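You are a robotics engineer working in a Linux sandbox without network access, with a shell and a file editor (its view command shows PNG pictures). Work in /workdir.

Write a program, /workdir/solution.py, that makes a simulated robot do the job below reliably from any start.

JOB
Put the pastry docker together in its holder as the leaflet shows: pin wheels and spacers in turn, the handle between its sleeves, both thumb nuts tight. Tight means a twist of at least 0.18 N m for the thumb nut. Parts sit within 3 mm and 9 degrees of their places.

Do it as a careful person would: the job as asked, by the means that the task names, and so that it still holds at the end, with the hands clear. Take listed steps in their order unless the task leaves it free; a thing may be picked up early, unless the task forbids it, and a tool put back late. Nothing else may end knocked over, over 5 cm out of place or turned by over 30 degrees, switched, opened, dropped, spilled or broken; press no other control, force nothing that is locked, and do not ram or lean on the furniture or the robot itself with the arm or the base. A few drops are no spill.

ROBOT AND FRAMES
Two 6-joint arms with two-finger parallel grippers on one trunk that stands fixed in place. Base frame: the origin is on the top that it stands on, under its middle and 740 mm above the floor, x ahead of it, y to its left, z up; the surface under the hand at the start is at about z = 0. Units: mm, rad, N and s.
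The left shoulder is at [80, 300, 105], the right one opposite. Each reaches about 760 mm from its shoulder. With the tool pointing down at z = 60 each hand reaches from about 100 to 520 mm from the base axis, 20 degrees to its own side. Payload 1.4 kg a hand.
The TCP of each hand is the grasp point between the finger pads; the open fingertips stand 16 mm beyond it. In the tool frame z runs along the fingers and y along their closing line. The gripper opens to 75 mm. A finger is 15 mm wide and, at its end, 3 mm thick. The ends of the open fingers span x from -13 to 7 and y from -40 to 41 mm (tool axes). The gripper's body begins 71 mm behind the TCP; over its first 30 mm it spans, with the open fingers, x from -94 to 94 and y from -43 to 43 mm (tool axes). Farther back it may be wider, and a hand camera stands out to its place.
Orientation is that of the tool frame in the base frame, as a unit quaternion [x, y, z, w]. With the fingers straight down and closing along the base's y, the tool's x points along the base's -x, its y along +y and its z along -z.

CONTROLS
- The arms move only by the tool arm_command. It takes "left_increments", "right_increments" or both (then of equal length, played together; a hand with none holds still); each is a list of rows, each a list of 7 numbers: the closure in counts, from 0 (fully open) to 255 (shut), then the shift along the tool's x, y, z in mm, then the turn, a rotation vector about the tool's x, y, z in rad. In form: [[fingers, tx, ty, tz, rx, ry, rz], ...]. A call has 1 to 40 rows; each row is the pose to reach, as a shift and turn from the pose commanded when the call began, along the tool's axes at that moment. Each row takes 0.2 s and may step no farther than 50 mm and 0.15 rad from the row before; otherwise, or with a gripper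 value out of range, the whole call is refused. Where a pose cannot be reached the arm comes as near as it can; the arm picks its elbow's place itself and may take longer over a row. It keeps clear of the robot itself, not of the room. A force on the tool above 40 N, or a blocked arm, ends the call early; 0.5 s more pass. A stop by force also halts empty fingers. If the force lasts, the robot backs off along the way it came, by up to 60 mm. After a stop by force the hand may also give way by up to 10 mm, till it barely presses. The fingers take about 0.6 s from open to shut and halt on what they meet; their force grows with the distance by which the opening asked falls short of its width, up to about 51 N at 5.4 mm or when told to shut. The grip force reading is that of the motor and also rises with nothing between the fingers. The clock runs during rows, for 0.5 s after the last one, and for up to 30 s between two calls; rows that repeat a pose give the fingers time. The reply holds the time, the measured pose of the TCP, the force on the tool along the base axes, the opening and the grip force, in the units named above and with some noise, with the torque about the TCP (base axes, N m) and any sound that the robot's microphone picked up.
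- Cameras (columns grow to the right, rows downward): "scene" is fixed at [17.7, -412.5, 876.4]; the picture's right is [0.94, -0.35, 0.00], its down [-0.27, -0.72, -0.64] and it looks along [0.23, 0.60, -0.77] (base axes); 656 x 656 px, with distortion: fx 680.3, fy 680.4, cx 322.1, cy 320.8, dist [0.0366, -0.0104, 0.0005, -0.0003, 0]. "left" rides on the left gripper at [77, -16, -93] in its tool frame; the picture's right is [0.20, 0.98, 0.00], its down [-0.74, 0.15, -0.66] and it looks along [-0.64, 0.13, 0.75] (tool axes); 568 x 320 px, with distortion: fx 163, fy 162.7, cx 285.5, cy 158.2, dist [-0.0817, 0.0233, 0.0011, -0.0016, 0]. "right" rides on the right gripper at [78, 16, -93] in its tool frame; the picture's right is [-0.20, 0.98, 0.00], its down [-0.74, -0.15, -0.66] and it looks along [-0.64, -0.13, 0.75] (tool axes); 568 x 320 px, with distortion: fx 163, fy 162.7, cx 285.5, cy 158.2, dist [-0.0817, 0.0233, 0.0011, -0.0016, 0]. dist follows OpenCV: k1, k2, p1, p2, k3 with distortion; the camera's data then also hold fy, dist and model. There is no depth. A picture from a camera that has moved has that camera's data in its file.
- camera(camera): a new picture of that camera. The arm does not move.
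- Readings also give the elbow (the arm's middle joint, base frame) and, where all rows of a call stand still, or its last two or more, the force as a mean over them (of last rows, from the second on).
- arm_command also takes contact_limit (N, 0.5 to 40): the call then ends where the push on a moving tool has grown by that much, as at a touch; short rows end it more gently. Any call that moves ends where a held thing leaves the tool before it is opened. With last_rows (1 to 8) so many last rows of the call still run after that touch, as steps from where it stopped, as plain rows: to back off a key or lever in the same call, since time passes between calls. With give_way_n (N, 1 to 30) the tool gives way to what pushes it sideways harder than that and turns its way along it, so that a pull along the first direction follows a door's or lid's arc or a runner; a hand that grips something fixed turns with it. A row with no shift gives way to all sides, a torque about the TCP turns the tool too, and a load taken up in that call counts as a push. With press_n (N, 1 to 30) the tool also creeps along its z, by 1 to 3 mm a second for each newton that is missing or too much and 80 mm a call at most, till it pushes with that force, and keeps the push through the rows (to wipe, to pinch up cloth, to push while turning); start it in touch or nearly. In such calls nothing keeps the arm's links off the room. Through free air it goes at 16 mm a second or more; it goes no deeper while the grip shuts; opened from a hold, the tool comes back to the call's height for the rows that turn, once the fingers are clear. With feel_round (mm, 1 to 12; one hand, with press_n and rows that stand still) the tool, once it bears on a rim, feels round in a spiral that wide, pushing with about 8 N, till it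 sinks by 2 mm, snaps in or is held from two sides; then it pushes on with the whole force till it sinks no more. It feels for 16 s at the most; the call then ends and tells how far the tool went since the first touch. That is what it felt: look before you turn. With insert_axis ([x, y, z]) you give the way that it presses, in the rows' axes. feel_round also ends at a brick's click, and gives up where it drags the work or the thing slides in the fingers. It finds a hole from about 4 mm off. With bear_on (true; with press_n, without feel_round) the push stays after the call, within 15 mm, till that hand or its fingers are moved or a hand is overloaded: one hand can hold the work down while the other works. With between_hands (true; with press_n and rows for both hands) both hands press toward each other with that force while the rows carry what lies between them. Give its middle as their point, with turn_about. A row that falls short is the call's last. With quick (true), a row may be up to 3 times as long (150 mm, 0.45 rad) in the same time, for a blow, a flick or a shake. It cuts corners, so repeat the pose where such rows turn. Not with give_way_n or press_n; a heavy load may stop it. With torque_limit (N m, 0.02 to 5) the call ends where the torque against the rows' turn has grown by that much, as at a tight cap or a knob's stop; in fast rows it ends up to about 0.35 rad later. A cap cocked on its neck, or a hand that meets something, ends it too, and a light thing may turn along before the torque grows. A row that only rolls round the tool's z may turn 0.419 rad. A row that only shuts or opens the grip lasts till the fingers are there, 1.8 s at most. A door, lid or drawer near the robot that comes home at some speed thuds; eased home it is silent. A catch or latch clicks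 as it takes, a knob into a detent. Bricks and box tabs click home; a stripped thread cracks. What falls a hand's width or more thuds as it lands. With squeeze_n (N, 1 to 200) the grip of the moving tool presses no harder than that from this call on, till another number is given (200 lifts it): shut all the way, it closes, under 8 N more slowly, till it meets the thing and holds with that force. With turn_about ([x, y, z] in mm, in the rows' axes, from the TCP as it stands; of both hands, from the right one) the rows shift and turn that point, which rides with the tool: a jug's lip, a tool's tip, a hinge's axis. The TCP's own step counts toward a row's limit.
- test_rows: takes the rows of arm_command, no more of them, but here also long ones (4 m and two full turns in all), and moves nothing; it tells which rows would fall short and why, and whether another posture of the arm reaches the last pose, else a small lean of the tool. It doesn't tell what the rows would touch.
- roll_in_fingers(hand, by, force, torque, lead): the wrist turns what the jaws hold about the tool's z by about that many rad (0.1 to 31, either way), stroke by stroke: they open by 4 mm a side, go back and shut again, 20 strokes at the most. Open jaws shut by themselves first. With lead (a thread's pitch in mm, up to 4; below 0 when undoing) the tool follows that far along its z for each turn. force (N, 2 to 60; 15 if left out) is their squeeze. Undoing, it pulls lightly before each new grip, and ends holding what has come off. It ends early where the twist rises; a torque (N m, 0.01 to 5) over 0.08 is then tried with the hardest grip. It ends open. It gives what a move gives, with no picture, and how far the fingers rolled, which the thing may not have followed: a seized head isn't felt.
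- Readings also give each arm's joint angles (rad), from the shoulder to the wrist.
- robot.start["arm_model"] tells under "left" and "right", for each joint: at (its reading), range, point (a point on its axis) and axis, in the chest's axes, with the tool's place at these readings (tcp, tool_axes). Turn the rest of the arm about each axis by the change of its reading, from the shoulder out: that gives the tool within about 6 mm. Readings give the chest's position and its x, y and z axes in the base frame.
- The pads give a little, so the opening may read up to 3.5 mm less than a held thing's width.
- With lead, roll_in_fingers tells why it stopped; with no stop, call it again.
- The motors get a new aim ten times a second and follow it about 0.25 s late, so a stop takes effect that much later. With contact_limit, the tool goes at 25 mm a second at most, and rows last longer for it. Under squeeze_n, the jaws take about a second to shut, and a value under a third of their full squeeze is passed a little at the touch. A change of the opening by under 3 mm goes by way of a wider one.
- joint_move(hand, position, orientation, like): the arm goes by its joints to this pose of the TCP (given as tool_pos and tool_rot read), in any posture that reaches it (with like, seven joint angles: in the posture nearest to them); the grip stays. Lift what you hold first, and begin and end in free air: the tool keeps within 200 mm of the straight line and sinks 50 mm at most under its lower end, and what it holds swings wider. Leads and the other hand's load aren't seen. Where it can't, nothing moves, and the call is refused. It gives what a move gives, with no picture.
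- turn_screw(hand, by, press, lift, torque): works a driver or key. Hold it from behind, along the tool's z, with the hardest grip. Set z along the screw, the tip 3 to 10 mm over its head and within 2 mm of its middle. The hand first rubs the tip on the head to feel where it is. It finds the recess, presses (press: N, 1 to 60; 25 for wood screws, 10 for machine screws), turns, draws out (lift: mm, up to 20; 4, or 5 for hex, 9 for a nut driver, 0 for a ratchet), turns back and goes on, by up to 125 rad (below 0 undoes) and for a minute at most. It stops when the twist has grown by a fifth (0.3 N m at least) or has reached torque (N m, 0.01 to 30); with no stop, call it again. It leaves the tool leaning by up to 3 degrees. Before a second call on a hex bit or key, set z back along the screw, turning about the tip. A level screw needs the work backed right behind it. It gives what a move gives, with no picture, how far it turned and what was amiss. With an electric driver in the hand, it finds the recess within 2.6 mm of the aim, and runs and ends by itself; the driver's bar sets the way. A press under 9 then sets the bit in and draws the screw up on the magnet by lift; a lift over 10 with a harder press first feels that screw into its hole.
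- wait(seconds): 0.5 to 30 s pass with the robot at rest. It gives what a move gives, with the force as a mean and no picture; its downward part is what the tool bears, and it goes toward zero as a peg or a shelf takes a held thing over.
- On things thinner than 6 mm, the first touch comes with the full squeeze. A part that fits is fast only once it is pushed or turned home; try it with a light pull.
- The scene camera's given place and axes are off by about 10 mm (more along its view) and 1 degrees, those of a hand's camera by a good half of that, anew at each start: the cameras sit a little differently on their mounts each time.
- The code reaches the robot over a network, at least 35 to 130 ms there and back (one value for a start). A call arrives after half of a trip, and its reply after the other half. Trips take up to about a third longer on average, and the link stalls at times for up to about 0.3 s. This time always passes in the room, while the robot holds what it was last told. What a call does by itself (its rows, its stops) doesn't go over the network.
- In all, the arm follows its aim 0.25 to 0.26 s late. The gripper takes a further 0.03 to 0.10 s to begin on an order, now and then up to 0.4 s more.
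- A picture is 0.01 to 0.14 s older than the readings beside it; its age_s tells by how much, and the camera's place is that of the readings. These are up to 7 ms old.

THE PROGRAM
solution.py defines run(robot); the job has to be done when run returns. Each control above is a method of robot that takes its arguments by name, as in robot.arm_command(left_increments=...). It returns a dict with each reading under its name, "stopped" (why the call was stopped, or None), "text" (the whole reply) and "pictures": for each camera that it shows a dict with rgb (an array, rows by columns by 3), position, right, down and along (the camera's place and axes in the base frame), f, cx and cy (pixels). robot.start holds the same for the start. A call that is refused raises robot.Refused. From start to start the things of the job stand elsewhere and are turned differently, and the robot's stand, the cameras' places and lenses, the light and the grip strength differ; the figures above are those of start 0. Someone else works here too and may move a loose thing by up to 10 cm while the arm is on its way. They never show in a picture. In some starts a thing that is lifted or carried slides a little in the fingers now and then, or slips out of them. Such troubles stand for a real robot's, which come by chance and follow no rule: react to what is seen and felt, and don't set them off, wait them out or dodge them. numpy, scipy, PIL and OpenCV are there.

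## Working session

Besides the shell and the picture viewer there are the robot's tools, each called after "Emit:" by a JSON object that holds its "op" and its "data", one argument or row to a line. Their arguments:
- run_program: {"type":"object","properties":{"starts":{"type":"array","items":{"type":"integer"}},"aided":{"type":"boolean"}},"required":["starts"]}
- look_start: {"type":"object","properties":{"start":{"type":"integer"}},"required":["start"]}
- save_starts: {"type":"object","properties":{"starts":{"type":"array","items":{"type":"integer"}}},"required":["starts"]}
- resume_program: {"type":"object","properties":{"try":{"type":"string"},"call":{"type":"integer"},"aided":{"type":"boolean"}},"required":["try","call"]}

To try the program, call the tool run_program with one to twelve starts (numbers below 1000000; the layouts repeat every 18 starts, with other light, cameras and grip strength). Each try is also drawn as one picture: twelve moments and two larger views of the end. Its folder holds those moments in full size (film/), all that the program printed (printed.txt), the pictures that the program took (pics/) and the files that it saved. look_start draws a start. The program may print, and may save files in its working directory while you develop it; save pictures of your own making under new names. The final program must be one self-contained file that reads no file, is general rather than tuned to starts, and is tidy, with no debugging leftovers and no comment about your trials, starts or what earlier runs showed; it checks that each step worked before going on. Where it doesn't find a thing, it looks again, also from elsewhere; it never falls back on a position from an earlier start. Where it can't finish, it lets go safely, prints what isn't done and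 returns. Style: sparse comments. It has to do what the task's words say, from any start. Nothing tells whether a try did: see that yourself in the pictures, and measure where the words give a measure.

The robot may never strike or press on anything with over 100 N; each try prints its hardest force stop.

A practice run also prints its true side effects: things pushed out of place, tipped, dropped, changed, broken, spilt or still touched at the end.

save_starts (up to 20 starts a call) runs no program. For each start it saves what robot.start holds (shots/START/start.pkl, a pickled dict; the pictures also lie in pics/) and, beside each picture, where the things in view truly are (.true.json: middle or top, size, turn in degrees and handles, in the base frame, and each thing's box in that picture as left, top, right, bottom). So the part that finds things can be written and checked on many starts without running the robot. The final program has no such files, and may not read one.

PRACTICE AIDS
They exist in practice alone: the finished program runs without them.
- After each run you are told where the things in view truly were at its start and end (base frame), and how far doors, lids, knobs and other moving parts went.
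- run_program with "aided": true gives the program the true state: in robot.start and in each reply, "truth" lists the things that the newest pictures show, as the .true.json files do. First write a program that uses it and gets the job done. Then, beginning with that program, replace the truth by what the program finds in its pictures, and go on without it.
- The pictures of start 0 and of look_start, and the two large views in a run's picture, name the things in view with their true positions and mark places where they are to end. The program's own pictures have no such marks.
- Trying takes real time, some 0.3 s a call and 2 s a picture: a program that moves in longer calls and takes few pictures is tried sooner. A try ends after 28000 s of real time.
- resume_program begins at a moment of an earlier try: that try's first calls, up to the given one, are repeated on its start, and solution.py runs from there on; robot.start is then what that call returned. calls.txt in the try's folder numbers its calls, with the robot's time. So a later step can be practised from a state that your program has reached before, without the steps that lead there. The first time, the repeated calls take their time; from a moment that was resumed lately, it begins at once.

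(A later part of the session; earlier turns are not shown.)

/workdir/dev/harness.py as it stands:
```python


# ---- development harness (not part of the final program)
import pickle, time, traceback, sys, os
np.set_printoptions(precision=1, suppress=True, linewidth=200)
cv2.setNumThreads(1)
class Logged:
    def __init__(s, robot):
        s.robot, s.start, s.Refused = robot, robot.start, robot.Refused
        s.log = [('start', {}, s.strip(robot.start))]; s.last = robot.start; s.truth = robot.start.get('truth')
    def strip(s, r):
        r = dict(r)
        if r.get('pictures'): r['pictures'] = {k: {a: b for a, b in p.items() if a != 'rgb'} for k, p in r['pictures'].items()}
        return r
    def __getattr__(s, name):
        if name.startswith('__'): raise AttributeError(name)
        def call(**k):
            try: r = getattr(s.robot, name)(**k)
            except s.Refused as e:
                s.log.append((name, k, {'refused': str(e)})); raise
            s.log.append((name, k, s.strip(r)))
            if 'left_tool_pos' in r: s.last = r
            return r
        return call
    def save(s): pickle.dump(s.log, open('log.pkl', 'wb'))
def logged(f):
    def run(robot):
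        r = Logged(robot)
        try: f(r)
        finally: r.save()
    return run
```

```bash
cd /workdir; ls; ls src dev; wc -l src/*.py; cat build.sh; ls tries 2>/dev/null | tail -5
```

```text
build.sh
dev
pics
runs
shots
solution.py
src
start0
v
dev:
D4.pkl
G.pkl
__pycache__
arm1.py
ba.py
ba0.pkl
ba1.pkl
ba2.py
cal1.py
cal12.pkl
cal2.py
cal3.py
cal4.py
crops.py
d1.py
e1.py
e10.py
e11.py
e12.py
e13.py
e14.py
e2.py
e3.py
e4.py
e5.py
e6.py
e7.py
e8.py
e9.py
fing0.py
fing1.py
harness.py
kin0.py
lay.py
mont.py
off.py
ortho0.py
p1.py
p2.py
p3.py
p4.py
probe_lib.py
sol.py
t1.py
t10.py
t11.py
t12.py
t13.py
t14.py
t15.py
t16.py
t2.py
t3.py
t4.py
t5.py
t6.py
t7.py
t8.py
t9.py
vis0.py

src:
a_geometry.py
b_arm.py
c_view.py
d_shapes.py
e_scene.py
f_find.py
g_table.py
h_plan.py
i_job.py
   96 src/a_geometry.py
  261 src/b_arm.py
  194 src/c_view.py
  154 src/d_shapes.py
  215 src/e_scene.py
  144 src/f_find.py
  185 src/g_table.py
  126 src/h_plan.py
  333 src/i_job.py
 1708 total
#!/bin/bash
# usage: build.sh [tail.py]   -> dev/sol.py always; solution.py = sources (+ harness + tail)
cd /workdir; cat src/[a-z]_*.py > dev/sol.py
if [ "$1" = final ]; then cp dev/sol.py solution.py; elif [ -n "$1" ]; then cat dev/sol.py dev/harness.py $1 > solution.py; fi
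```

```bash
cd /workdir; cat src/a_*.py src/b_*.py
```

```text
"""Puts the pastry docker together in its holder. Lengths are in mm, poses are 4x4 matrices."""
import copy
import functools
import itertools

import cv2
import numpy as np
from scipy.linalg import block_diag
from scipy.spatial import ConvexHull
from scipy.spatial.transform import Rotation

X, Y, Z = range(3)
DEG = np.pi / 180
DOWN = np.diag([-1.0, 1, -1, 1])
inv = np.linalg.inv
norm = np.linalg.norm


class Setback(Exception):
    """A step that did not work and may be tried again."""


# Geometry

def shift(x=0.0, y=0.0, z=0.0):
    offset = np.stack(np.broadcast_arrays(x, y, z), -1)
    pose = np.zeros(offset.shape[:-1] + (4, 4)) + np.eye(4)
    pose[..., :3, 3] = offset
    return pose


def spin(axis, angle):
    pose = np.zeros(np.shape(angle) + (4, 4)) + np.eye(4)
    i, j = (axis + 1) % 3, (axis + 2) % 3
    pose[..., i, i] = pose[..., j, j] = np.cos(angle)
    pose[..., j, i] = np.sin(angle)
    pose[..., i, j] = -pose[..., j, i]
    return pose


def twist(motion):
    motion = np.asarray(motion, float)
    pose = shift(*motion.T[:3])
    pose[..., :3, :3] = Rotation.from_rotvec(motion[..., 3:]).as_matrix()
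    return pose


def untwist(pose):
    turn = Rotation.from_matrix(pose[..., :3, :3]).as_rotvec()
    return np.concatenate([pose[..., :3, 3], turn], -1)


def apply(pose, points):
    points = np.asarray(points, float)
    origin = pose[..., :3, 3] if points.ndim == 1 else pose[..., None, :3, 3]
    return points @ np.swapaxes(pose[..., :3, :3], -1, -2) + origin


def adjoint(pose):
    turn = pose[:3, :3]
    return np.block([[turn, np.cross(pose[:3, 3], turn.T).T], [np.zeros((3, 3)), turn]])


def heading(pose):
    return np.arctan2(pose[1, 0], pose[0, 0])


def apart(one, other):
    return norm(one[:2, 3] - other[:2, 3])


def grid(*axes):
    return np.array(list(itertools.product(*axes)), float).T


def block(x, y, top, radius=0.0, length=0.0, width=0.0, yaw=0.0, slope=0.0):
    """An obstacle on the table: a rectangle grown by radius that leans along its length by slope."""
    return [x, y, top, radius, length / 2, width / 2, yaw, slope]


def clearance(balls, radii, blocks):
    """The least gap between each set of balls and the blocks."""
    gap = np.full(balls.shape[:-1], 60, np.float32)
    bx, by, bz = np.moveaxis(balls.astype(np.float32), -1, 0)
    ceiling = bz - radii - 60
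    for x, y, top, radius, length, width, yaw, slope in blocks:
        near = ceiling < top
        dx, dy, z = bx[near] - x, by[near] - y, bz[near]
        along = np.abs(dx * np.cos(yaw) + dy * np.sin(yaw) - slope * z) - length
        across = np.abs(dy * np.cos(yaw) - dx * np.sin(yaw)) - width
        side = np.hypot(np.maximum(along, 0), np.maximum(across, 0))
        side += np.minimum(np.maximum(along, across), 0) - radius
        distance = np.hypot(np.maximum(side, 0), np.maximum(z - top, 0))
        distance += np.minimum(np.maximum(side, z - top), 0)
        gap[near] = np.minimum(gap[near], distance - np.broadcast_to(radii, near.shape)[near])
    return gap.min(-1)


# The arms

class Chain:
    """An arm's kinematics. A posture is six joint angles, zero with the tool straight down."""

    AXES = (Z, Y, Y, Y, X, Z)
    REST = np.array([0, 0, 1, 1, 1, 0]) * np.pi / 2

    def __init__(self, model, chest):
        joints = np.flatnonzero(norm(model["axis"], axis=1))
        moved, points, signs = shift(*chest), [], []
        for joint, rest, rest_axis in zip(joints, self.REST, self.AXES):
            point, axis = np.array(model["point"][joint]), np.array(model["axis"][joint])
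            points.append(apply(moved, point))
            signs.append(np.sign(moved[rest_axis, :3] @ axis))
            turn = twist(np.r_[0, 0, 0, axis * (rest - model["at"][joint])])
            moved = moved @ shift(*point) @ turn @ shift(*-point)
        points[4] = points[5] = np.array([points[5][X], points[5][Y], points[4][Z]])
        self.base = points[0]
        self.links = np.diff(points, axis=0, prepend=0)
        self.links[1:, Y] = 0
        self.flange = shift(*(apply(moved, model["tcp"]) - points[5])) @ DOWN
        self.joints, self.signs = joints, np.array(signs)
        self.low, self.high = np.sort(self.posture(np.transpose(model["range"])), 0)

    def posture(self, readings):
        return (readings[..., self.joints] - self.REST) * self.signs

    def frames(self, posture):
        frame, frames = np.eye(4), []
        for joint, axis in enumerate(self.AXES):
            frame = frame @ shift(*self.links[joint]) @ spin(axis, posture[..., joint])
            frames.append(frame)
        return frames

    def tool(self, posture):
        return self.frames(posture)[-1] @ self.flange

    def solve(self, tool):
        """The elbow-up posture for each tool pose, NaN where it is too far."""
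        wrist = tool @ inv(self.flange)
        x, y, z = np.moveaxis(wrist[..., :3, 3] - self.base, -1, 0)
        swing = np.arctan2(y, x)
        turn = spin(Z, -swing) @ wrist
        pitch = np.arctan2(turn[..., 0, 2], turn[..., 2, 2])
        lean = -np.arcsin(np.clip(turn[..., 1, 2], -1, 1))
        roll = np.arctan2(turn[..., 1, 0], turn[..., 1, 1])
        rise, upper, fore, drop = self.links[1:5, Z] + 1j * self.links[1:5, X]
        span = z + 1j * np.hypot(x, y) - rise - drop * np.exp(1j * pitch)
        cosine = (abs(span) ** 2 - abs(upper) ** 2 - abs(fore) ** 2) / (2 * abs(upper * fore))
        elbow = np.arccos(np.where(abs(cosine) < 1, cosine, np.nan)) - np.angle(fore / upper)
        shoulder = np.angle(span) - np.angle(upper + fore * np.exp(1j * elbow))
        return np.stack([swing, shoulder, elbow, pitch - shoulder - elbow, lean, roll], -1)

    def stance(self, swing, reach, height, tilt, lean=0, roll=0):
        """The posture with the wrist at this place about the base; angles in degrees."""
        wrist = shift(*self.base[:2]) @ spin(Z, swing * DEG) @ shift(reach, 0, height)
        turn = spin(Y, -tilt * DEG) @ spin(X, lean * DEG) @ spin(Z, roll * DEG)
        return self.solve(wrist @ turn @ self.flange)

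    def margin(self, posture):
        gap = np.minimum(posture - self.low, self.high - posture).min(-1)
        return np.nan_to_num(gap, nan=-1)


def hand_balls(opening, camera):
    """Balls (x, y, z, radius) in the tool frame that fill the fingers, the palm and the camera."""
    balls = []
    for z, radius, back in ((13.5, 2, 3), (5, 2.5, -4), (-5, 3.2, -13), (-16, 5, -22),
                            (-29, 7.5, -33), (-43, 10, -50), (-57, 13, -74)):
        for x in np.linspace(back, 7 - radius, int((7 - back) / (5 + radius)) + 1):
            balls += [[x, side * (opening / 2 + radius), z, radius] for side in (-1, 1)]
    balls += [[x, y, -75, 11] for x, y in grid(np.linspace(-84, -4, 6), range(-34, 35, 17)).T]
    balls += [[-44, 0, z, 32] for z in (-105, -140)]
    balls += [[*point, 9] for point in np.linspace([0, 0, -112], camera, 5)[:-1]]
    return np.array(balls + [[*(camera + [5, 0, -6]), 21]])


class Arm:
    """Moves one arm in true coordinates, by way of its calibration."""

    def __init__(self, robot, side):
        self.robot, self.side = robot, side
        self.reply = robot.start
        model = robot.start["arm_model"][side]
        self.chain = Chain(model, robot.start["chest position"])
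        self.outward = np.sign(self.chain.base[Y])
        start = self.chain.tool(self.chain.posture(np.array(model["at"])))
        self.drawn_mount = inv(start) @ camera_pose(robot.start["pictures"][side])
        self.errors = np.zeros(17)
        self.local = np.eye(4)
        self.closure = 0
        self.load = None
        self.rest = self.posture

    def reading(self, name):
        return np.array(self.reply[f"{self.side}_{name}"])

    @property
    def posture(self):
        return self.chain.posture(self.reading("joint angles"))

    @property
    def read_pose(self):
        return self.chain.tool(self.posture)

    @property
    def opening(self):
        return float(self.reading("grip_width"))

    @property
    def mount(self):
        return self.drawn_mount @ twist(self.errors[11:])

    @property
    def stand(self):
        base = shift(*self.chain.base)
        return base @ twist(np.r_[self.errors[6:11], 0]) @ inv(base)

    def tool(self, posture=None):
        posture = self.posture if posture is None else posture
        return self.local @ self.stand @ self.chain.tool(posture + self.errors[:6])

    def solve(self, tool):
        return self.chain.solve(inv(self.local @ self.stand) @ tool) - self.errors[:6]

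    def camera(self, posture):
        """The camera's pose, and how each calibration error moves it, in its own axes."""
        stand = self.stand
        frames = [stand @ frame for frame in self.chain.frames(posture + self.errors[:6])]
        pose = frames[-1] @ self.chain.flange @ self.mount
        back = inv(pose)
        joints = [adjoint(back @ frame)[:, 3 + axis] for frame, axis in zip(frames, Chain.AXES)]
        footing = adjoint(back @ stand @ shift(*self.chain.base))[:, :5]
        return pose, np.hstack([np.transpose(joints), footing, np.eye(6)])

    def gap(self, postures, blocks, opening, load=None):
        """The room that arm, hand and load have at each posture; negative if out of range."""
        usable = self.chain.margin(postures) > 0.02
        gaps = np.full(usable.shape, -50.0)
        frames = self.chain.frames(postures[usable] + self.errors[:6])
        frames = [self.local @ self.stand @ frame for frame in frames]
        hand = hand_balls(opening, self.drawn_mount[:3, 3])
        hand = hand if load is None else np.vstack([hand, load])
        balls = apply(frames[5] @ self.chain.flange, hand[:, :3])
        upper = apply(frames[1], np.outer([0, 0.25, 0.5, 0.75], self.chain.links[2]))
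        fore = apply(frames[2], np.outer(np.linspace(0, 1, 6), self.chain.links[3]))
        wrist = apply(frames[4], [[0, 0, 0], [55, 0, 0]])
        own = norm(balls[:, :, None] - upper[:, None], axis=-1) - hand[:, 3, None] - 50
        gaps[usable] = np.min([
            clearance(balls, hand[:, 3], blocks + [block(*self.chain.base[:2], 130, 55)]),
            clearance(np.hstack([fore, wrist]), 42, blocks),
            own.min((1, 2), initial=60)], 0)
        return gaps

    def steps(self, start, goal, length=35, angle=0.125):
        """Postures along the straight way in joint space, without the start."""
        tools = self.chain.tool(np.linspace(start, goal, 9))
        motion = untwist(inv(tools[:-1]) @ tools[1:]) * 8
        count = max(norm(motion[:, :3], axis=1).max() / length,
                    norm(motion[:, 3:], axis=1).max() / angle)
        return np.linspace(start, goal, int(count) + 2)[1:]

    def route(self, goal, blocks, opening):
        """Corner postures of a free way to the goal."""
        start = self.posture
        load = None if self.load is None else self.load.balls
        ends = self.gap(np.array([start, goal]), blocks, opening, load)

        def free(one, other):
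            way = self.steps(one, other, 9, 0.07)
            spare = [end - 1.5 + np.abs(way - posture).max(1) * 25
                     for end, posture in zip(ends, (start, goal))]
            return np.all(self.gap(way, blocks, opening, load) > np.minimum(14, np.min(spare, 0)))

        if free(start, goal):
            return [goal]
        random = np.random.default_rng(0)
        vias = start + (goal - start) * random.uniform(-0.1, 1.1, (600, 1))
        vias += random.normal([0, -0.2, 0, 0, 0, 0], [0.25, 0.3, 0.3, 0.3, 0.25, 0.4], (600, 6))
        vias = vias[self.gap(vias, blocks, opening, load) > 20]
        heads, tails = [], []
        for via in sorted(vias, key=lambda via: norm(via - start) + norm(via - goal))[:120]:
            head, tail = free(start, via), free(via, goal)
            if head and tail:
                return [via, goal]
            heads += [via] * int(head)
            tails += [via] * int(tail)
        for head, tail in itertools.product(heads[:15], tails[:15]):
            if free(head, tail):
                return [head, tail, goal]
        raise Setback("no free way")

    def command(self, motions, **options):
        rows = [[self.closure, *motion] for motion in np.asarray(motions, float).tolist()]
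        try:
            self.reply = self.robot.arm_command(**{f"{self.side}_increments": rows}, **options)
        except self.robot.Refused as refusal:
            raise Setback(f"a move was refused: {refusal}") from refusal
        return self.reply["stopped"]

    def follow(self, postures, **options):
        if np.isnan(postures).any():
            raise Setback("out of reach")
        for first in range(0, len(postures), 24):
            tools = self.chain.tool(np.array(postures[first:first + 24]))
            if self.command(untwist(inv(self.read_pose) @ tools), **options):
                return self.reply["stopped"]
        return None

    def travel(self, goal, blocks, opening=None):
        way = [self.posture]
        for corner in self.route(goal, blocks, max(self.opening, opening or 0)):
            way += [*self.steps(way[-1], corner), corner]
        if opening is not None:
            self.closure = closure(opening)
        stopped = self.follow(way[1:])
        self.local = np.eye(4)
        if stopped or np.abs(self.posture - goal).max() > 0.12:
            raise Setback(f"the arm was held up: {stopped}")

    def slide(self, goal, stride=16, **options):
        start = self.tool()
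        motion = untwist(inv(start) @ goal)
        count = int(max(norm(motion[:3]) / stride, norm(motion[3:]) / 0.1)) + 1
        shares = np.minimum(np.arange(1, count + 2) / count, 1)
        if self.follow(self.solve(start @ twist(np.outer(shares, motion))), **options):
            raise Setback(f"the hand was held up: {self.reply['stopped']}")

    def settle(self, goal, tolerance=0.5, tries=4):
        """Takes out what the soft joints leave of a move."""
        for _ in range(tries):
            miss = untwist(inv(self.tool()) @ goal)
            if norm(miss[:3]) < tolerance and norm(miss[3:]) < 0.012:
                return
            if norm(miss[:3]) > 15 or norm(miss[3:]) > 0.14 or self.command([0.75 * miss]):
                raise Setback("the hand did not get to its place")

    def set_fingers(self, opening, **options):
        self.closure = closure(opening)
        self.command(np.zeros((1, 6)), **options)

    @property
    def down(self):
        return (-self.tool()[Z, :3]).tolist()

    def press(self, force, rows):
        """Creeps straight down till the hand bears with this force or the rows are over."""
        if self.command(np.zeros((rows, 6)), press_n=force, insert_axis=self.down):
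            raise Setback(f"the press was stopped: {self.reply['stopped']}")


def closure(opening):
    return int(np.clip((75 - opening) * 3.4, 0, 255))


def camera_pose(picture):
    axes = np.transpose([picture["right"], picture["down"], picture["along"]])
    return twist(np.r_[picture["position"], Rotation.from_matrix(axes).as_rotvec()])
```

```bash
cd /workdir; cat src/c_*.py src/d_*.py
```

```text
# Pictures

BLUE, BLACK, RED, PALE = range(4)
FINGERTIP = np.array([4.3, 1.66, 15.7])


def hand_bodies(opening):
    """The corners of the two fingers and of the palm, in the tool frame."""
    finger = np.array([[4, 0, 16.5], [4, 3.5, 16.5], [7.5, 0, 10], [7.5, 4.5, 10], [7.5, 0, -58],
                       [7.5, 26, -58], [-85, 0, -58], [-85, 32, -58]]) + [0, opening / 2, 0]
    return finger, finger * [1, -1, 1], grid([-94, 8], [-80, -30, 30, 80], [-62, -130]).T


class View:
    """A hand camera's picture, with the posture it was taken in and what was seen in it."""

    def __init__(self, arm, picture):
        self.arm, self.opening = arm, arm.opening
        self.posture = arm.chain.solve(camera_pose(picture) @ inv(arm.drawn_mount))
        self.pose = arm.camera(self.posture)[0]
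        self.slack = np.zeros(6)
        self.sightings = {}
        self.focal = np.array([picture["f"], picture.get("fy", picture["f"])])
        self.centre = np.array([picture["cx"], picture["cy"]])
        self.distortion = np.array(picture["dist"], float)
        self.rgb = picture["rgb"]
        self.size = np.array(self.rgb.shape[1::-1])
        self.cover_hand()
        pixels, seen = self.locate(grid(range(120, 460, 10), range(-400, 400, 10), [0]).T)
        colours = self.sample(self.rgb, pixels[None])[0][seen]
        colours = colours if len(colours) > 30 else self.rgb[:60].reshape(-1, 3)
        self.wood = np.median(colours, 0).astype(np.float32)

    def image(self):
        return cv2.GaussianBlur(self.rgb.astype(np.float32), (0, 0), 0.6)

    def without(self, bodies):
        """Which pixels are clear of these convex bodies, given in the camera's frame."""
        hidden = np.pad(np.zeros(self.size[::-1] - 2, np.uint8), 1, constant_values=1)
        for body in bodies:
            pixels = self.project(body[body[:, Z] > 1]).clip(-2000, 2000).round().astype(np.int32)
            if len(pixels) > 2:
                cv2.fillConvexPoly(hidden, cv2.convexHull(pixels), 1)
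        return cv2.dilate(hidden, np.ones((7, 7))) == 0

    def cover_hand(self, load=()):
        back = inv(self.arm.mount)
        self.clear = self.without([apply(back, body) for body in [*hand_bodies(self.opening), *load]])

    def project(self, points):
        """Pixels of points given in the camera's frame."""
        depth = np.maximum(points[..., Z], 1e-3)
        x, y = np.clip(points[..., X] / depth, -4, 4), np.clip(points[..., Y] / depth, -4, 4)
        k1, k2, p1, p2, k3 = self.distortion.tolist()
        r2 = x * x + y * y
        gain = 1 + r2 * (k1 + r2 * (k2 + r2 * k3)) + 2 * (p1 * y + p2 * x)
        return np.stack([x * gain + p2 * r2, y * gain + p1 * r2], -1) * self.focal + self.centre

    def shows(self, pixels):
        column, row = np.moveaxis(np.clip(pixels.round(), 0, self.size - 1).astype(int), -1, 0)
        return self.clear[row, column]

    def locate(self, points):
        points = apply(inv(self.pose), points)
        pixels = self.project(points)
        return pixels, self.shows(pixels) & (points[..., Z] > 10)

    def ground(self, pixels, height):
        lens = np.column_stack([np.diag([*self.focal, 0])[:, :2], [*self.centre, 1]])
        flat = cv2.undistortPointsIter(np.reshape(pixels, (-1, 1, 2)).astype(float), lens,
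                                       self.distortion, None, None, (3, 40, 1e-6))[:, 0]
        rays = np.column_stack([flat, np.ones(len(flat))]) @ self.pose[:3, :3].T
        return self.pose[:3, 3] + rays * (height - self.pose[Z, 3]) / np.minimum(rays[:, Z:], -0.01)

    def residuals(self, points, sighting):
        """How far camera-frame points lie from their seen edges, and what motion changes that."""
        pixels = self.project(points + np.vstack([np.zeros(3), 0.01 * np.eye(3)])[:, None])
        slopes = ((pixels[1:] - pixels[0]) * sighting[:, 5:7]).sum(-1).T / 0.01
        misses = ((sighting[:, 3:5] - pixels[0]) * sighting[:, 5:7]).sum(1)
        return misses, np.hstack([slopes, np.cross(points, slopes)])

    @staticmethod
    def sample(image, pixels, method=cv2.INTER_LINEAR):
        return cv2.remap(image, pixels.astype(np.float32), None, method, None, cv2.BORDER_REPLICATE)

    def field(self):
        """Edge strength, 0 to 1, as a complex number with twice the angle of the edge's normal."""
        image = np.log(self.image + 20)
        slope = (cv2.Sobel(image, -1, 1, 0) + 1j * cv2.Sobel(image, -1, 0, 1)) / 8
        field = (slope * slope).sum(2).astype(np.complex64)
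        field /= np.abs(field) + 0.008
        return cv2.GaussianBlur(field.real, (0, 0), 0.7) + 1j * cv2.GaussianBlur(field.imag, (0, 0), 0.7)

    def outline(self, thing, others=()):
        """Points of the thing's edges that this picture would show, their pixels and normals."""
        place = inv(self.pose) @ thing.pose
        edges = thing.shape.visible(inv(place)[:3, 3])
        eye = self.pose[:3, 3]
        for other in others:
            if other is not thing and other.may_hide(thing, eye):
                back = inv(other.pose)
                points = apply(back @ thing.pose, edges[:, :3])
                edges = edges[~other.shape.hides(points, apply(back, eye))]
        points = apply(place, edges[:, :3])
        pixels = self.project(points)
        tangents = self.project(apply(place, edges[:, :3] + 0.05 * edges[:, 3:6])) - pixels
        normals = tangents[:, ::-1] * [1, -1] / (norm(tangents, axis=1, keepdims=True) + 1e-9)
        shown = np.flatnonzero(self.shows(pixels) & (points[:, Z] > 15))
        travelled = np.cumsum(np.minimum(norm(tangents[shown], axis=1) * edges[shown, 13] * 20, 3))
        pitch = max(1.5, travelled.max(initial=0) / 160)
        shown = shown[np.diff(travelled // pitch, prepend=0) > 0]
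        return np.hstack([edges[shown, :3], pixels[shown], normals[shown]])

    def agreement(self, outline, poses):
        """How well the outline, moved to each pose, lies on edges of the picture."""
        points = apply((inv(self.pose) @ poses).astype(np.float32), outline[:, :3])
        column, row = np.moveaxis(np.clip(self.project(points) + 0.5, 0, self.size - 1).astype(int), -1, 0)
        return (self.field[row, column] * (outline[:, 5] - 1j * outline[:, 6]) ** 2).real.sum(1)

    def sighting(self, outline, radius):
        """The outline moved onto the picture's edges within this radius, with a weight for each."""
        offsets = np.arange(-2 * radius - 2, 2 * radius + 2.1, 0.5)
        across = outline[:, None, 3:5] + offsets[:, None] * outline[:, None, 5:7]
        profile = self.sample(self.image, across, cv2.INTER_CUBIC)
        slope = norm(profile[:, 2:] - profile[:, :-2], axis=2)
        before, here, after = slope[:, :-2], slope[:, 1:-1], slope[:, 2:]
        peak = (here >= before) & (here > after) & (here > 7)
        places = offsets[2:-2] + peak * (before - after) / np.minimum(before - 2 * here + after, -1e-6) / 4
        scores = peak * np.minimum(here, 60) ** 0.7 * np.exp(-(places / radius) ** 2)
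        best = np.arange(len(outline)), scores.argmax(1)
        weights = np.sqrt(peak[best] * np.minimum(here[best] / 25, 1))
        pixels = outline[:, 3:5] + places[best][:, None] * outline[:, 5:7]
        return np.column_stack([outline[:, :3], pixels, outline[:, 5:7], weights])

    def tones(self):
        """How blue, black, red and pale each pixel is beside the wood of the table, 0 to 1."""
        red, green, blue = np.moveaxis(np.log((self.image + 10) / (self.wood + 10)), -1, 0)
        cool = blue - red
        unshaded = np.maximum((cool - 0.05) / 0.2, (-1 - red) / 0.3)
        tones = [np.minimum((cool - 0.8) / 0.3, (-0.2 - red) / 0.3),
                 np.min([(-0.65 - red) / 0.4, (1.15 - cool) / 0.2, unshaded], 0),
                 (red - green - 0.35) / 0.3,
                 np.minimum((cool - 0.15) / 0.2, (red + 0.8) / 0.3)]
        return np.clip(np.stack(tones, -1), 0, 1)

    def blobs(self):
        """Tone and middle pixel of each small thing that lies whole and near in the picture."""
        tones, blobs = self.tones(), []
        tones[..., PALE] *= cv2.dilate(tones[..., BLUE], np.ones((7, 7))) < 0.3
        for tone, least, most in ((BLUE, 150, 1000), (BLACK, 250, 2600), (RED, 1500, 5000),
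                                  (PALE, 900, 3000)):
            patch = (tones[..., tone] > 0.5).astype(np.uint8)
            for rim in cv2.findContours(patch, cv2.RETR_EXTERNAL, cv2.CHAIN_APPROX_NONE)[0]:
                if len(rim) < 14 or not self.shows(rim).all():
                    continue
                spots = self.ground(rim, 10)
                reach = norm(spots.mean(0) - self.pose[:3, 3])
                area = cv2.contourArea(spots[:, :2].astype(np.float32))
                if least < area < most and reach < 2.1 * self.pose[Z, 3] and spots[:, X].max() < 500:
                    moments = cv2.moments(rim)
                    blobs.append((tone, np.array([moments["m10"], moments["m01"]]) / moments["m00"]))
        return blobs


def point_sighting(point, pixel, spread):
    """Rows of (point on the thing, pixel, normal of the edge, weight) for one seen point."""
    return np.array([[*point, *pixel, *normal, 1 / spread] for normal in np.eye(2)])


def fingertips(views):
    """A sighting of both fingertips from pictures that share their opening."""
    view = views[0]
    light = np.percentile([each.image[..., 0] / each.wood[0] for each in views], 75, axis=0)
    back, rows = inv(view.arm.mount), []
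    for side in (-1, 1):
        tip = (FINGERTIP + [0, view.opening / 2, 0]) * [1, side, 1]
        guess, behind = view.project(apply(back, [tip, tip - [0, 0, 5]]))
        ahead = (guess - behind) / norm(guess - behind)
        aside = np.array([-ahead[1], ahead[0]])
        along, across = np.mgrid[-45:36:0.25, -24:24:0.25]
        window = guess + along[..., None] * ahead + across[..., None] * aside
        patch = view.sample(light.astype(np.float32), window, cv2.INTER_CUBIC)
        level = (np.percentile(patch, 3) + np.median(patch[-60:])) / 2
        labels = cv2.connectedComponents((patch < level).astype(np.uint8))[1]
        inside = labels == np.bincount(labels[:, 56:-56].ravel(), minlength=2)[1:].argmax() + 1
        end = along[inside].max(initial=-45)
        if -35 < end < 35:
            pixel = guess + end * ahead + across[inside & (along > end - 2)].mean() * aside
            rows.append(point_sighting(tip, pixel, 0.5))
    return np.vstack(rows + [np.zeros((0, 8))])


# The parts

def circle(diameter, corners=24, x=0.0):
    angles = (np.arange(corners) + 0.5) * 2 * np.pi / corners
    return np.column_stack([np.cos(angles), np.sin(angles)]) * diameter / 2 + [x, 0]


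def rectangle(length, width, radius=0.0, x=0.0):
    corners = circle(2 * radius, 20 if radius else 4)
    return corners + np.sign(circle(1, len(corners))) * [length / 2 - radius, width / 2 - radius] + [x, 0]


class Shape:
    """Convex solids, and edge points: place, tangent, two face normals, sharpness, length."""

    def __init__(self):
        self.edges = np.zeros((0, 14))
        self.solids, self.bodies = [], []

    def add_edges(self, starts, ends, one, other, sharp):
        lengths = norm(ends - starts, axis=1, keepdims=True)
        counts = np.maximum((lengths / 1.5).round(), 1)
        rows = np.hstack(np.broadcast_arrays(starts, (ends - starts) / lengths, one, other))
        rows = np.column_stack([rows, np.broadcast_to(sharp, len(rows)), lengths / counts])
        rows = np.repeat(rows, counts[:, 0].astype(int), 0)
        steps = np.concatenate([np.arange(count) + 0.5 for count in counts[:, 0]])
        rows[:, :3] += rows[:, 3:6] * rows[:, 13:] * steps[:, None]
        self.edges = np.vstack([self.edges, rows])

    def prism(self, base, low, high, place=np.eye(4), top=None, rims=(True, True)):
        """rims: for the lower and upper rim, whether it is sharp, or None if it is no edge."""
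        lower = apply(place, np.insert(base, 2, low, 1))
        upper = apply(place, np.insert(base if top is None else top, 2, high, 1))
        normals = np.cross(np.roll(lower, -1, 0) - lower, upper - lower)
        normals /= norm(normals, axis=1, keepdims=True)
        for rim, facing, sharp in zip((lower, upper), (-1, 1), rims):
            if sharp is not None:
                self.add_edges(rim, np.roll(rim, -1, 0), normals, facing * place[:3, Z], sharp)
        self.add_edges(lower, upper, normals, np.roll(normals, 1, 0), len(base) == 4)
        return self.solid(np.vstack([lower, upper]))

    def solid(self, corners):
        self.bodies.append(corners)
        self.solids.append(np.unique(ConvexHull(corners).equations.round(5), axis=0))
        return self

    def hole(self, rim, *faces):
        for height, facing in zip(faces, (1, -1)):
            corners = np.insert(rim, 2, height, 1)
            self.add_edges(corners, np.roll(corners, -1, 0), [0, 0, facing], [0, 0, facing], True)
        return self

    def join(self, other, place):
        vectors = (other.edges[:, 3:12].reshape(-1, 3) @ place[:3, :3].T).reshape(-1, 9)
        edges = np.hstack([apply(place, other.edges[:, :3]), vectors, other.edges[:, 12:]])
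        self.edges = np.vstack([self.edges, edges])
        for body in other.bodies:
            self.solid(apply(place, body))
        return self

    def hides(self, points, eye):
        planes = np.vstack(self.solids)
        firsts = np.cumsum([0] + [len(solid) for solid in self.solids[:-1]])
        rate = (eye - points) @ planes[:, :3].T + 1e-9
        crossing = -(points @ planes[:, :3].T + planes[:, 3] + 0.25) / rate
        enters = np.maximum.reduceat(np.where(rate < 0, crossing, 0), firsts, 1)
        leaves = np.minimum.reduceat(np.where(rate > 0, crossing, 1), firsts, 1)
        return (np.maximum(enters, 0) < np.minimum(leaves, 1)).any(1)

    def visible(self, eye):
        rays = eye - self.edges[:, :3]
        rays /= norm(rays, axis=1, keepdims=True)
        one, other = (rays * self.edges[:, 6:9]).sum(1), (rays * self.edges[:, 9:12]).sum(1)
        edges = self.edges[(one * other < 0) | (self.edges[:, 12] * np.minimum(one, other) > 0.1)]
        return edges[~self.hides(edges[:, :3], eye)]

    def corners(self):
        corners = np.vstack(self.bodies)
        return corners[ConvexHull(corners).vertices]

    def centre(self):
        return (self.corners.min(0) + self.corners.max(0)) / 2

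    def radius(self):
        return norm(self.corners - self.centre, axis=1).max()


AXLE, BAR = -28, 28
HOLDER_TOP, SHOULDER, STUD_TOP = 22, 127, 143
ALONG_X, ON_SIDE = spin(Y, np.pi / 2), spin(X, -np.pi / 2)
ON_BOARD = spin(Z, np.pi / 2) @ shift(0, -72, 24) @ ON_SIDE


def ring_shape(diameter, bore, height, corners=24):
    return Shape().prism(circle(diameter, corners), 0, height).hole(circle(bore, 16), height, 0)


def wheel_shape():
    shape = ring_shape(34, 11.2, 14, 32)
    for pin in range(16):
        place = shift(z=7 + 3.5 * (-1) ** pin) @ spin(Z, pin * np.pi / 8) @ ALONG_X
        shape.prism(circle(4.4, 6), 17, 26.3, place, circle(2.9, 6), (None, False))
    return shape


def plate_shape():
    shape = Shape().prism(rectangle(86, 30, 8.5), 0, 5)
    return shape.hole(circle(6.6, 12, AXLE), 5, 0).hole(circle(6.6, 12, BAR), 5, 0)


def handle_shape():
    shape = Shape().prism(rectangle(22.5, 22.5), 0, 24).hole(rectangle(11.3, 11.3), 24, 0)
    profile = [(11.2, 15.5), (26, 15.6), (40, 22.9), (89, 24.8), (122, 24.6), (130, 17.6)]
    for (start, thin), (end, thick) in zip(profile, profile[1:]):
        shape.prism(circle(thin), start, end, shift(z=12.2) @ ALONG_X, circle(thick),
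                    (None, False if end == 130 else None))
    return shape


def frame_shape():
    shape = Shape().prism(rectangle(86, 30, 8.5), 0, 5)
    shape.prism(circle(8.8, 20, AXLE), 5, SHOULDER).prism(rectangle(9.8, 9.8, 0, BAR), 5, SHOULDER)
    for x, foot in ((AXLE, 13.5), (BAR, 11)):
        shape.prism(circle(5.6, 12, x), SHOULDER, STUD_TOP, rims=(None, True))
        shape.prism(circle(0.7 * foot, 16, x), -15, -11, top=circle(foot, 16, x), rims=(False, None))
        shape.prism(circle(foot, 16, x), -11, 0, rims=(None, True))
    return shape


def holder_shape():
    shape = Shape().prism(rectangle(120, 56, 8.3), 1, HOLDER_TOP, rims=(None, True))
    shape.hole(circle(17, 20, AXLE), HOLDER_TOP).hole(circle(13, 20, BAR), HOLDER_TOP)
    return shape.prism(rectangle(160, 20), 0, 2, rims=(False, False))


def rack_shape(length, width, rail, spacing, height):
    shape = Shape().prism(rectangle(length, width), 0, 4.5)
    for x in (-spacing / 2, spacing / 2):
        shape.prism(rectangle(6, rail, 0, x), 4.5, height)
    return shape


SHAPES = {"wheel": wheel_shape(), "spacer": ring_shape(21.8, 11.5, 12),
          "sleeve": ring_shape(22.5, 16, 48), "nut": ring_shape(25.6, 7, 14, 12),
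          "handle": handle_shape(), "plate": plate_shape(), "frame": frame_shape(),
          "holder": holder_shape(), "board": rack_shape(118, 108, 100, 90, 19),
          "rack": rack_shape(76, 50, 38, 30, 13)}
SHAPES["laden board"] = Shape().join(SHAPES["board"], shift()).join(SHAPES["frame"], ON_BOARD)
ROUND = ("wheel", "spacer", "sleeve", "nut")
```

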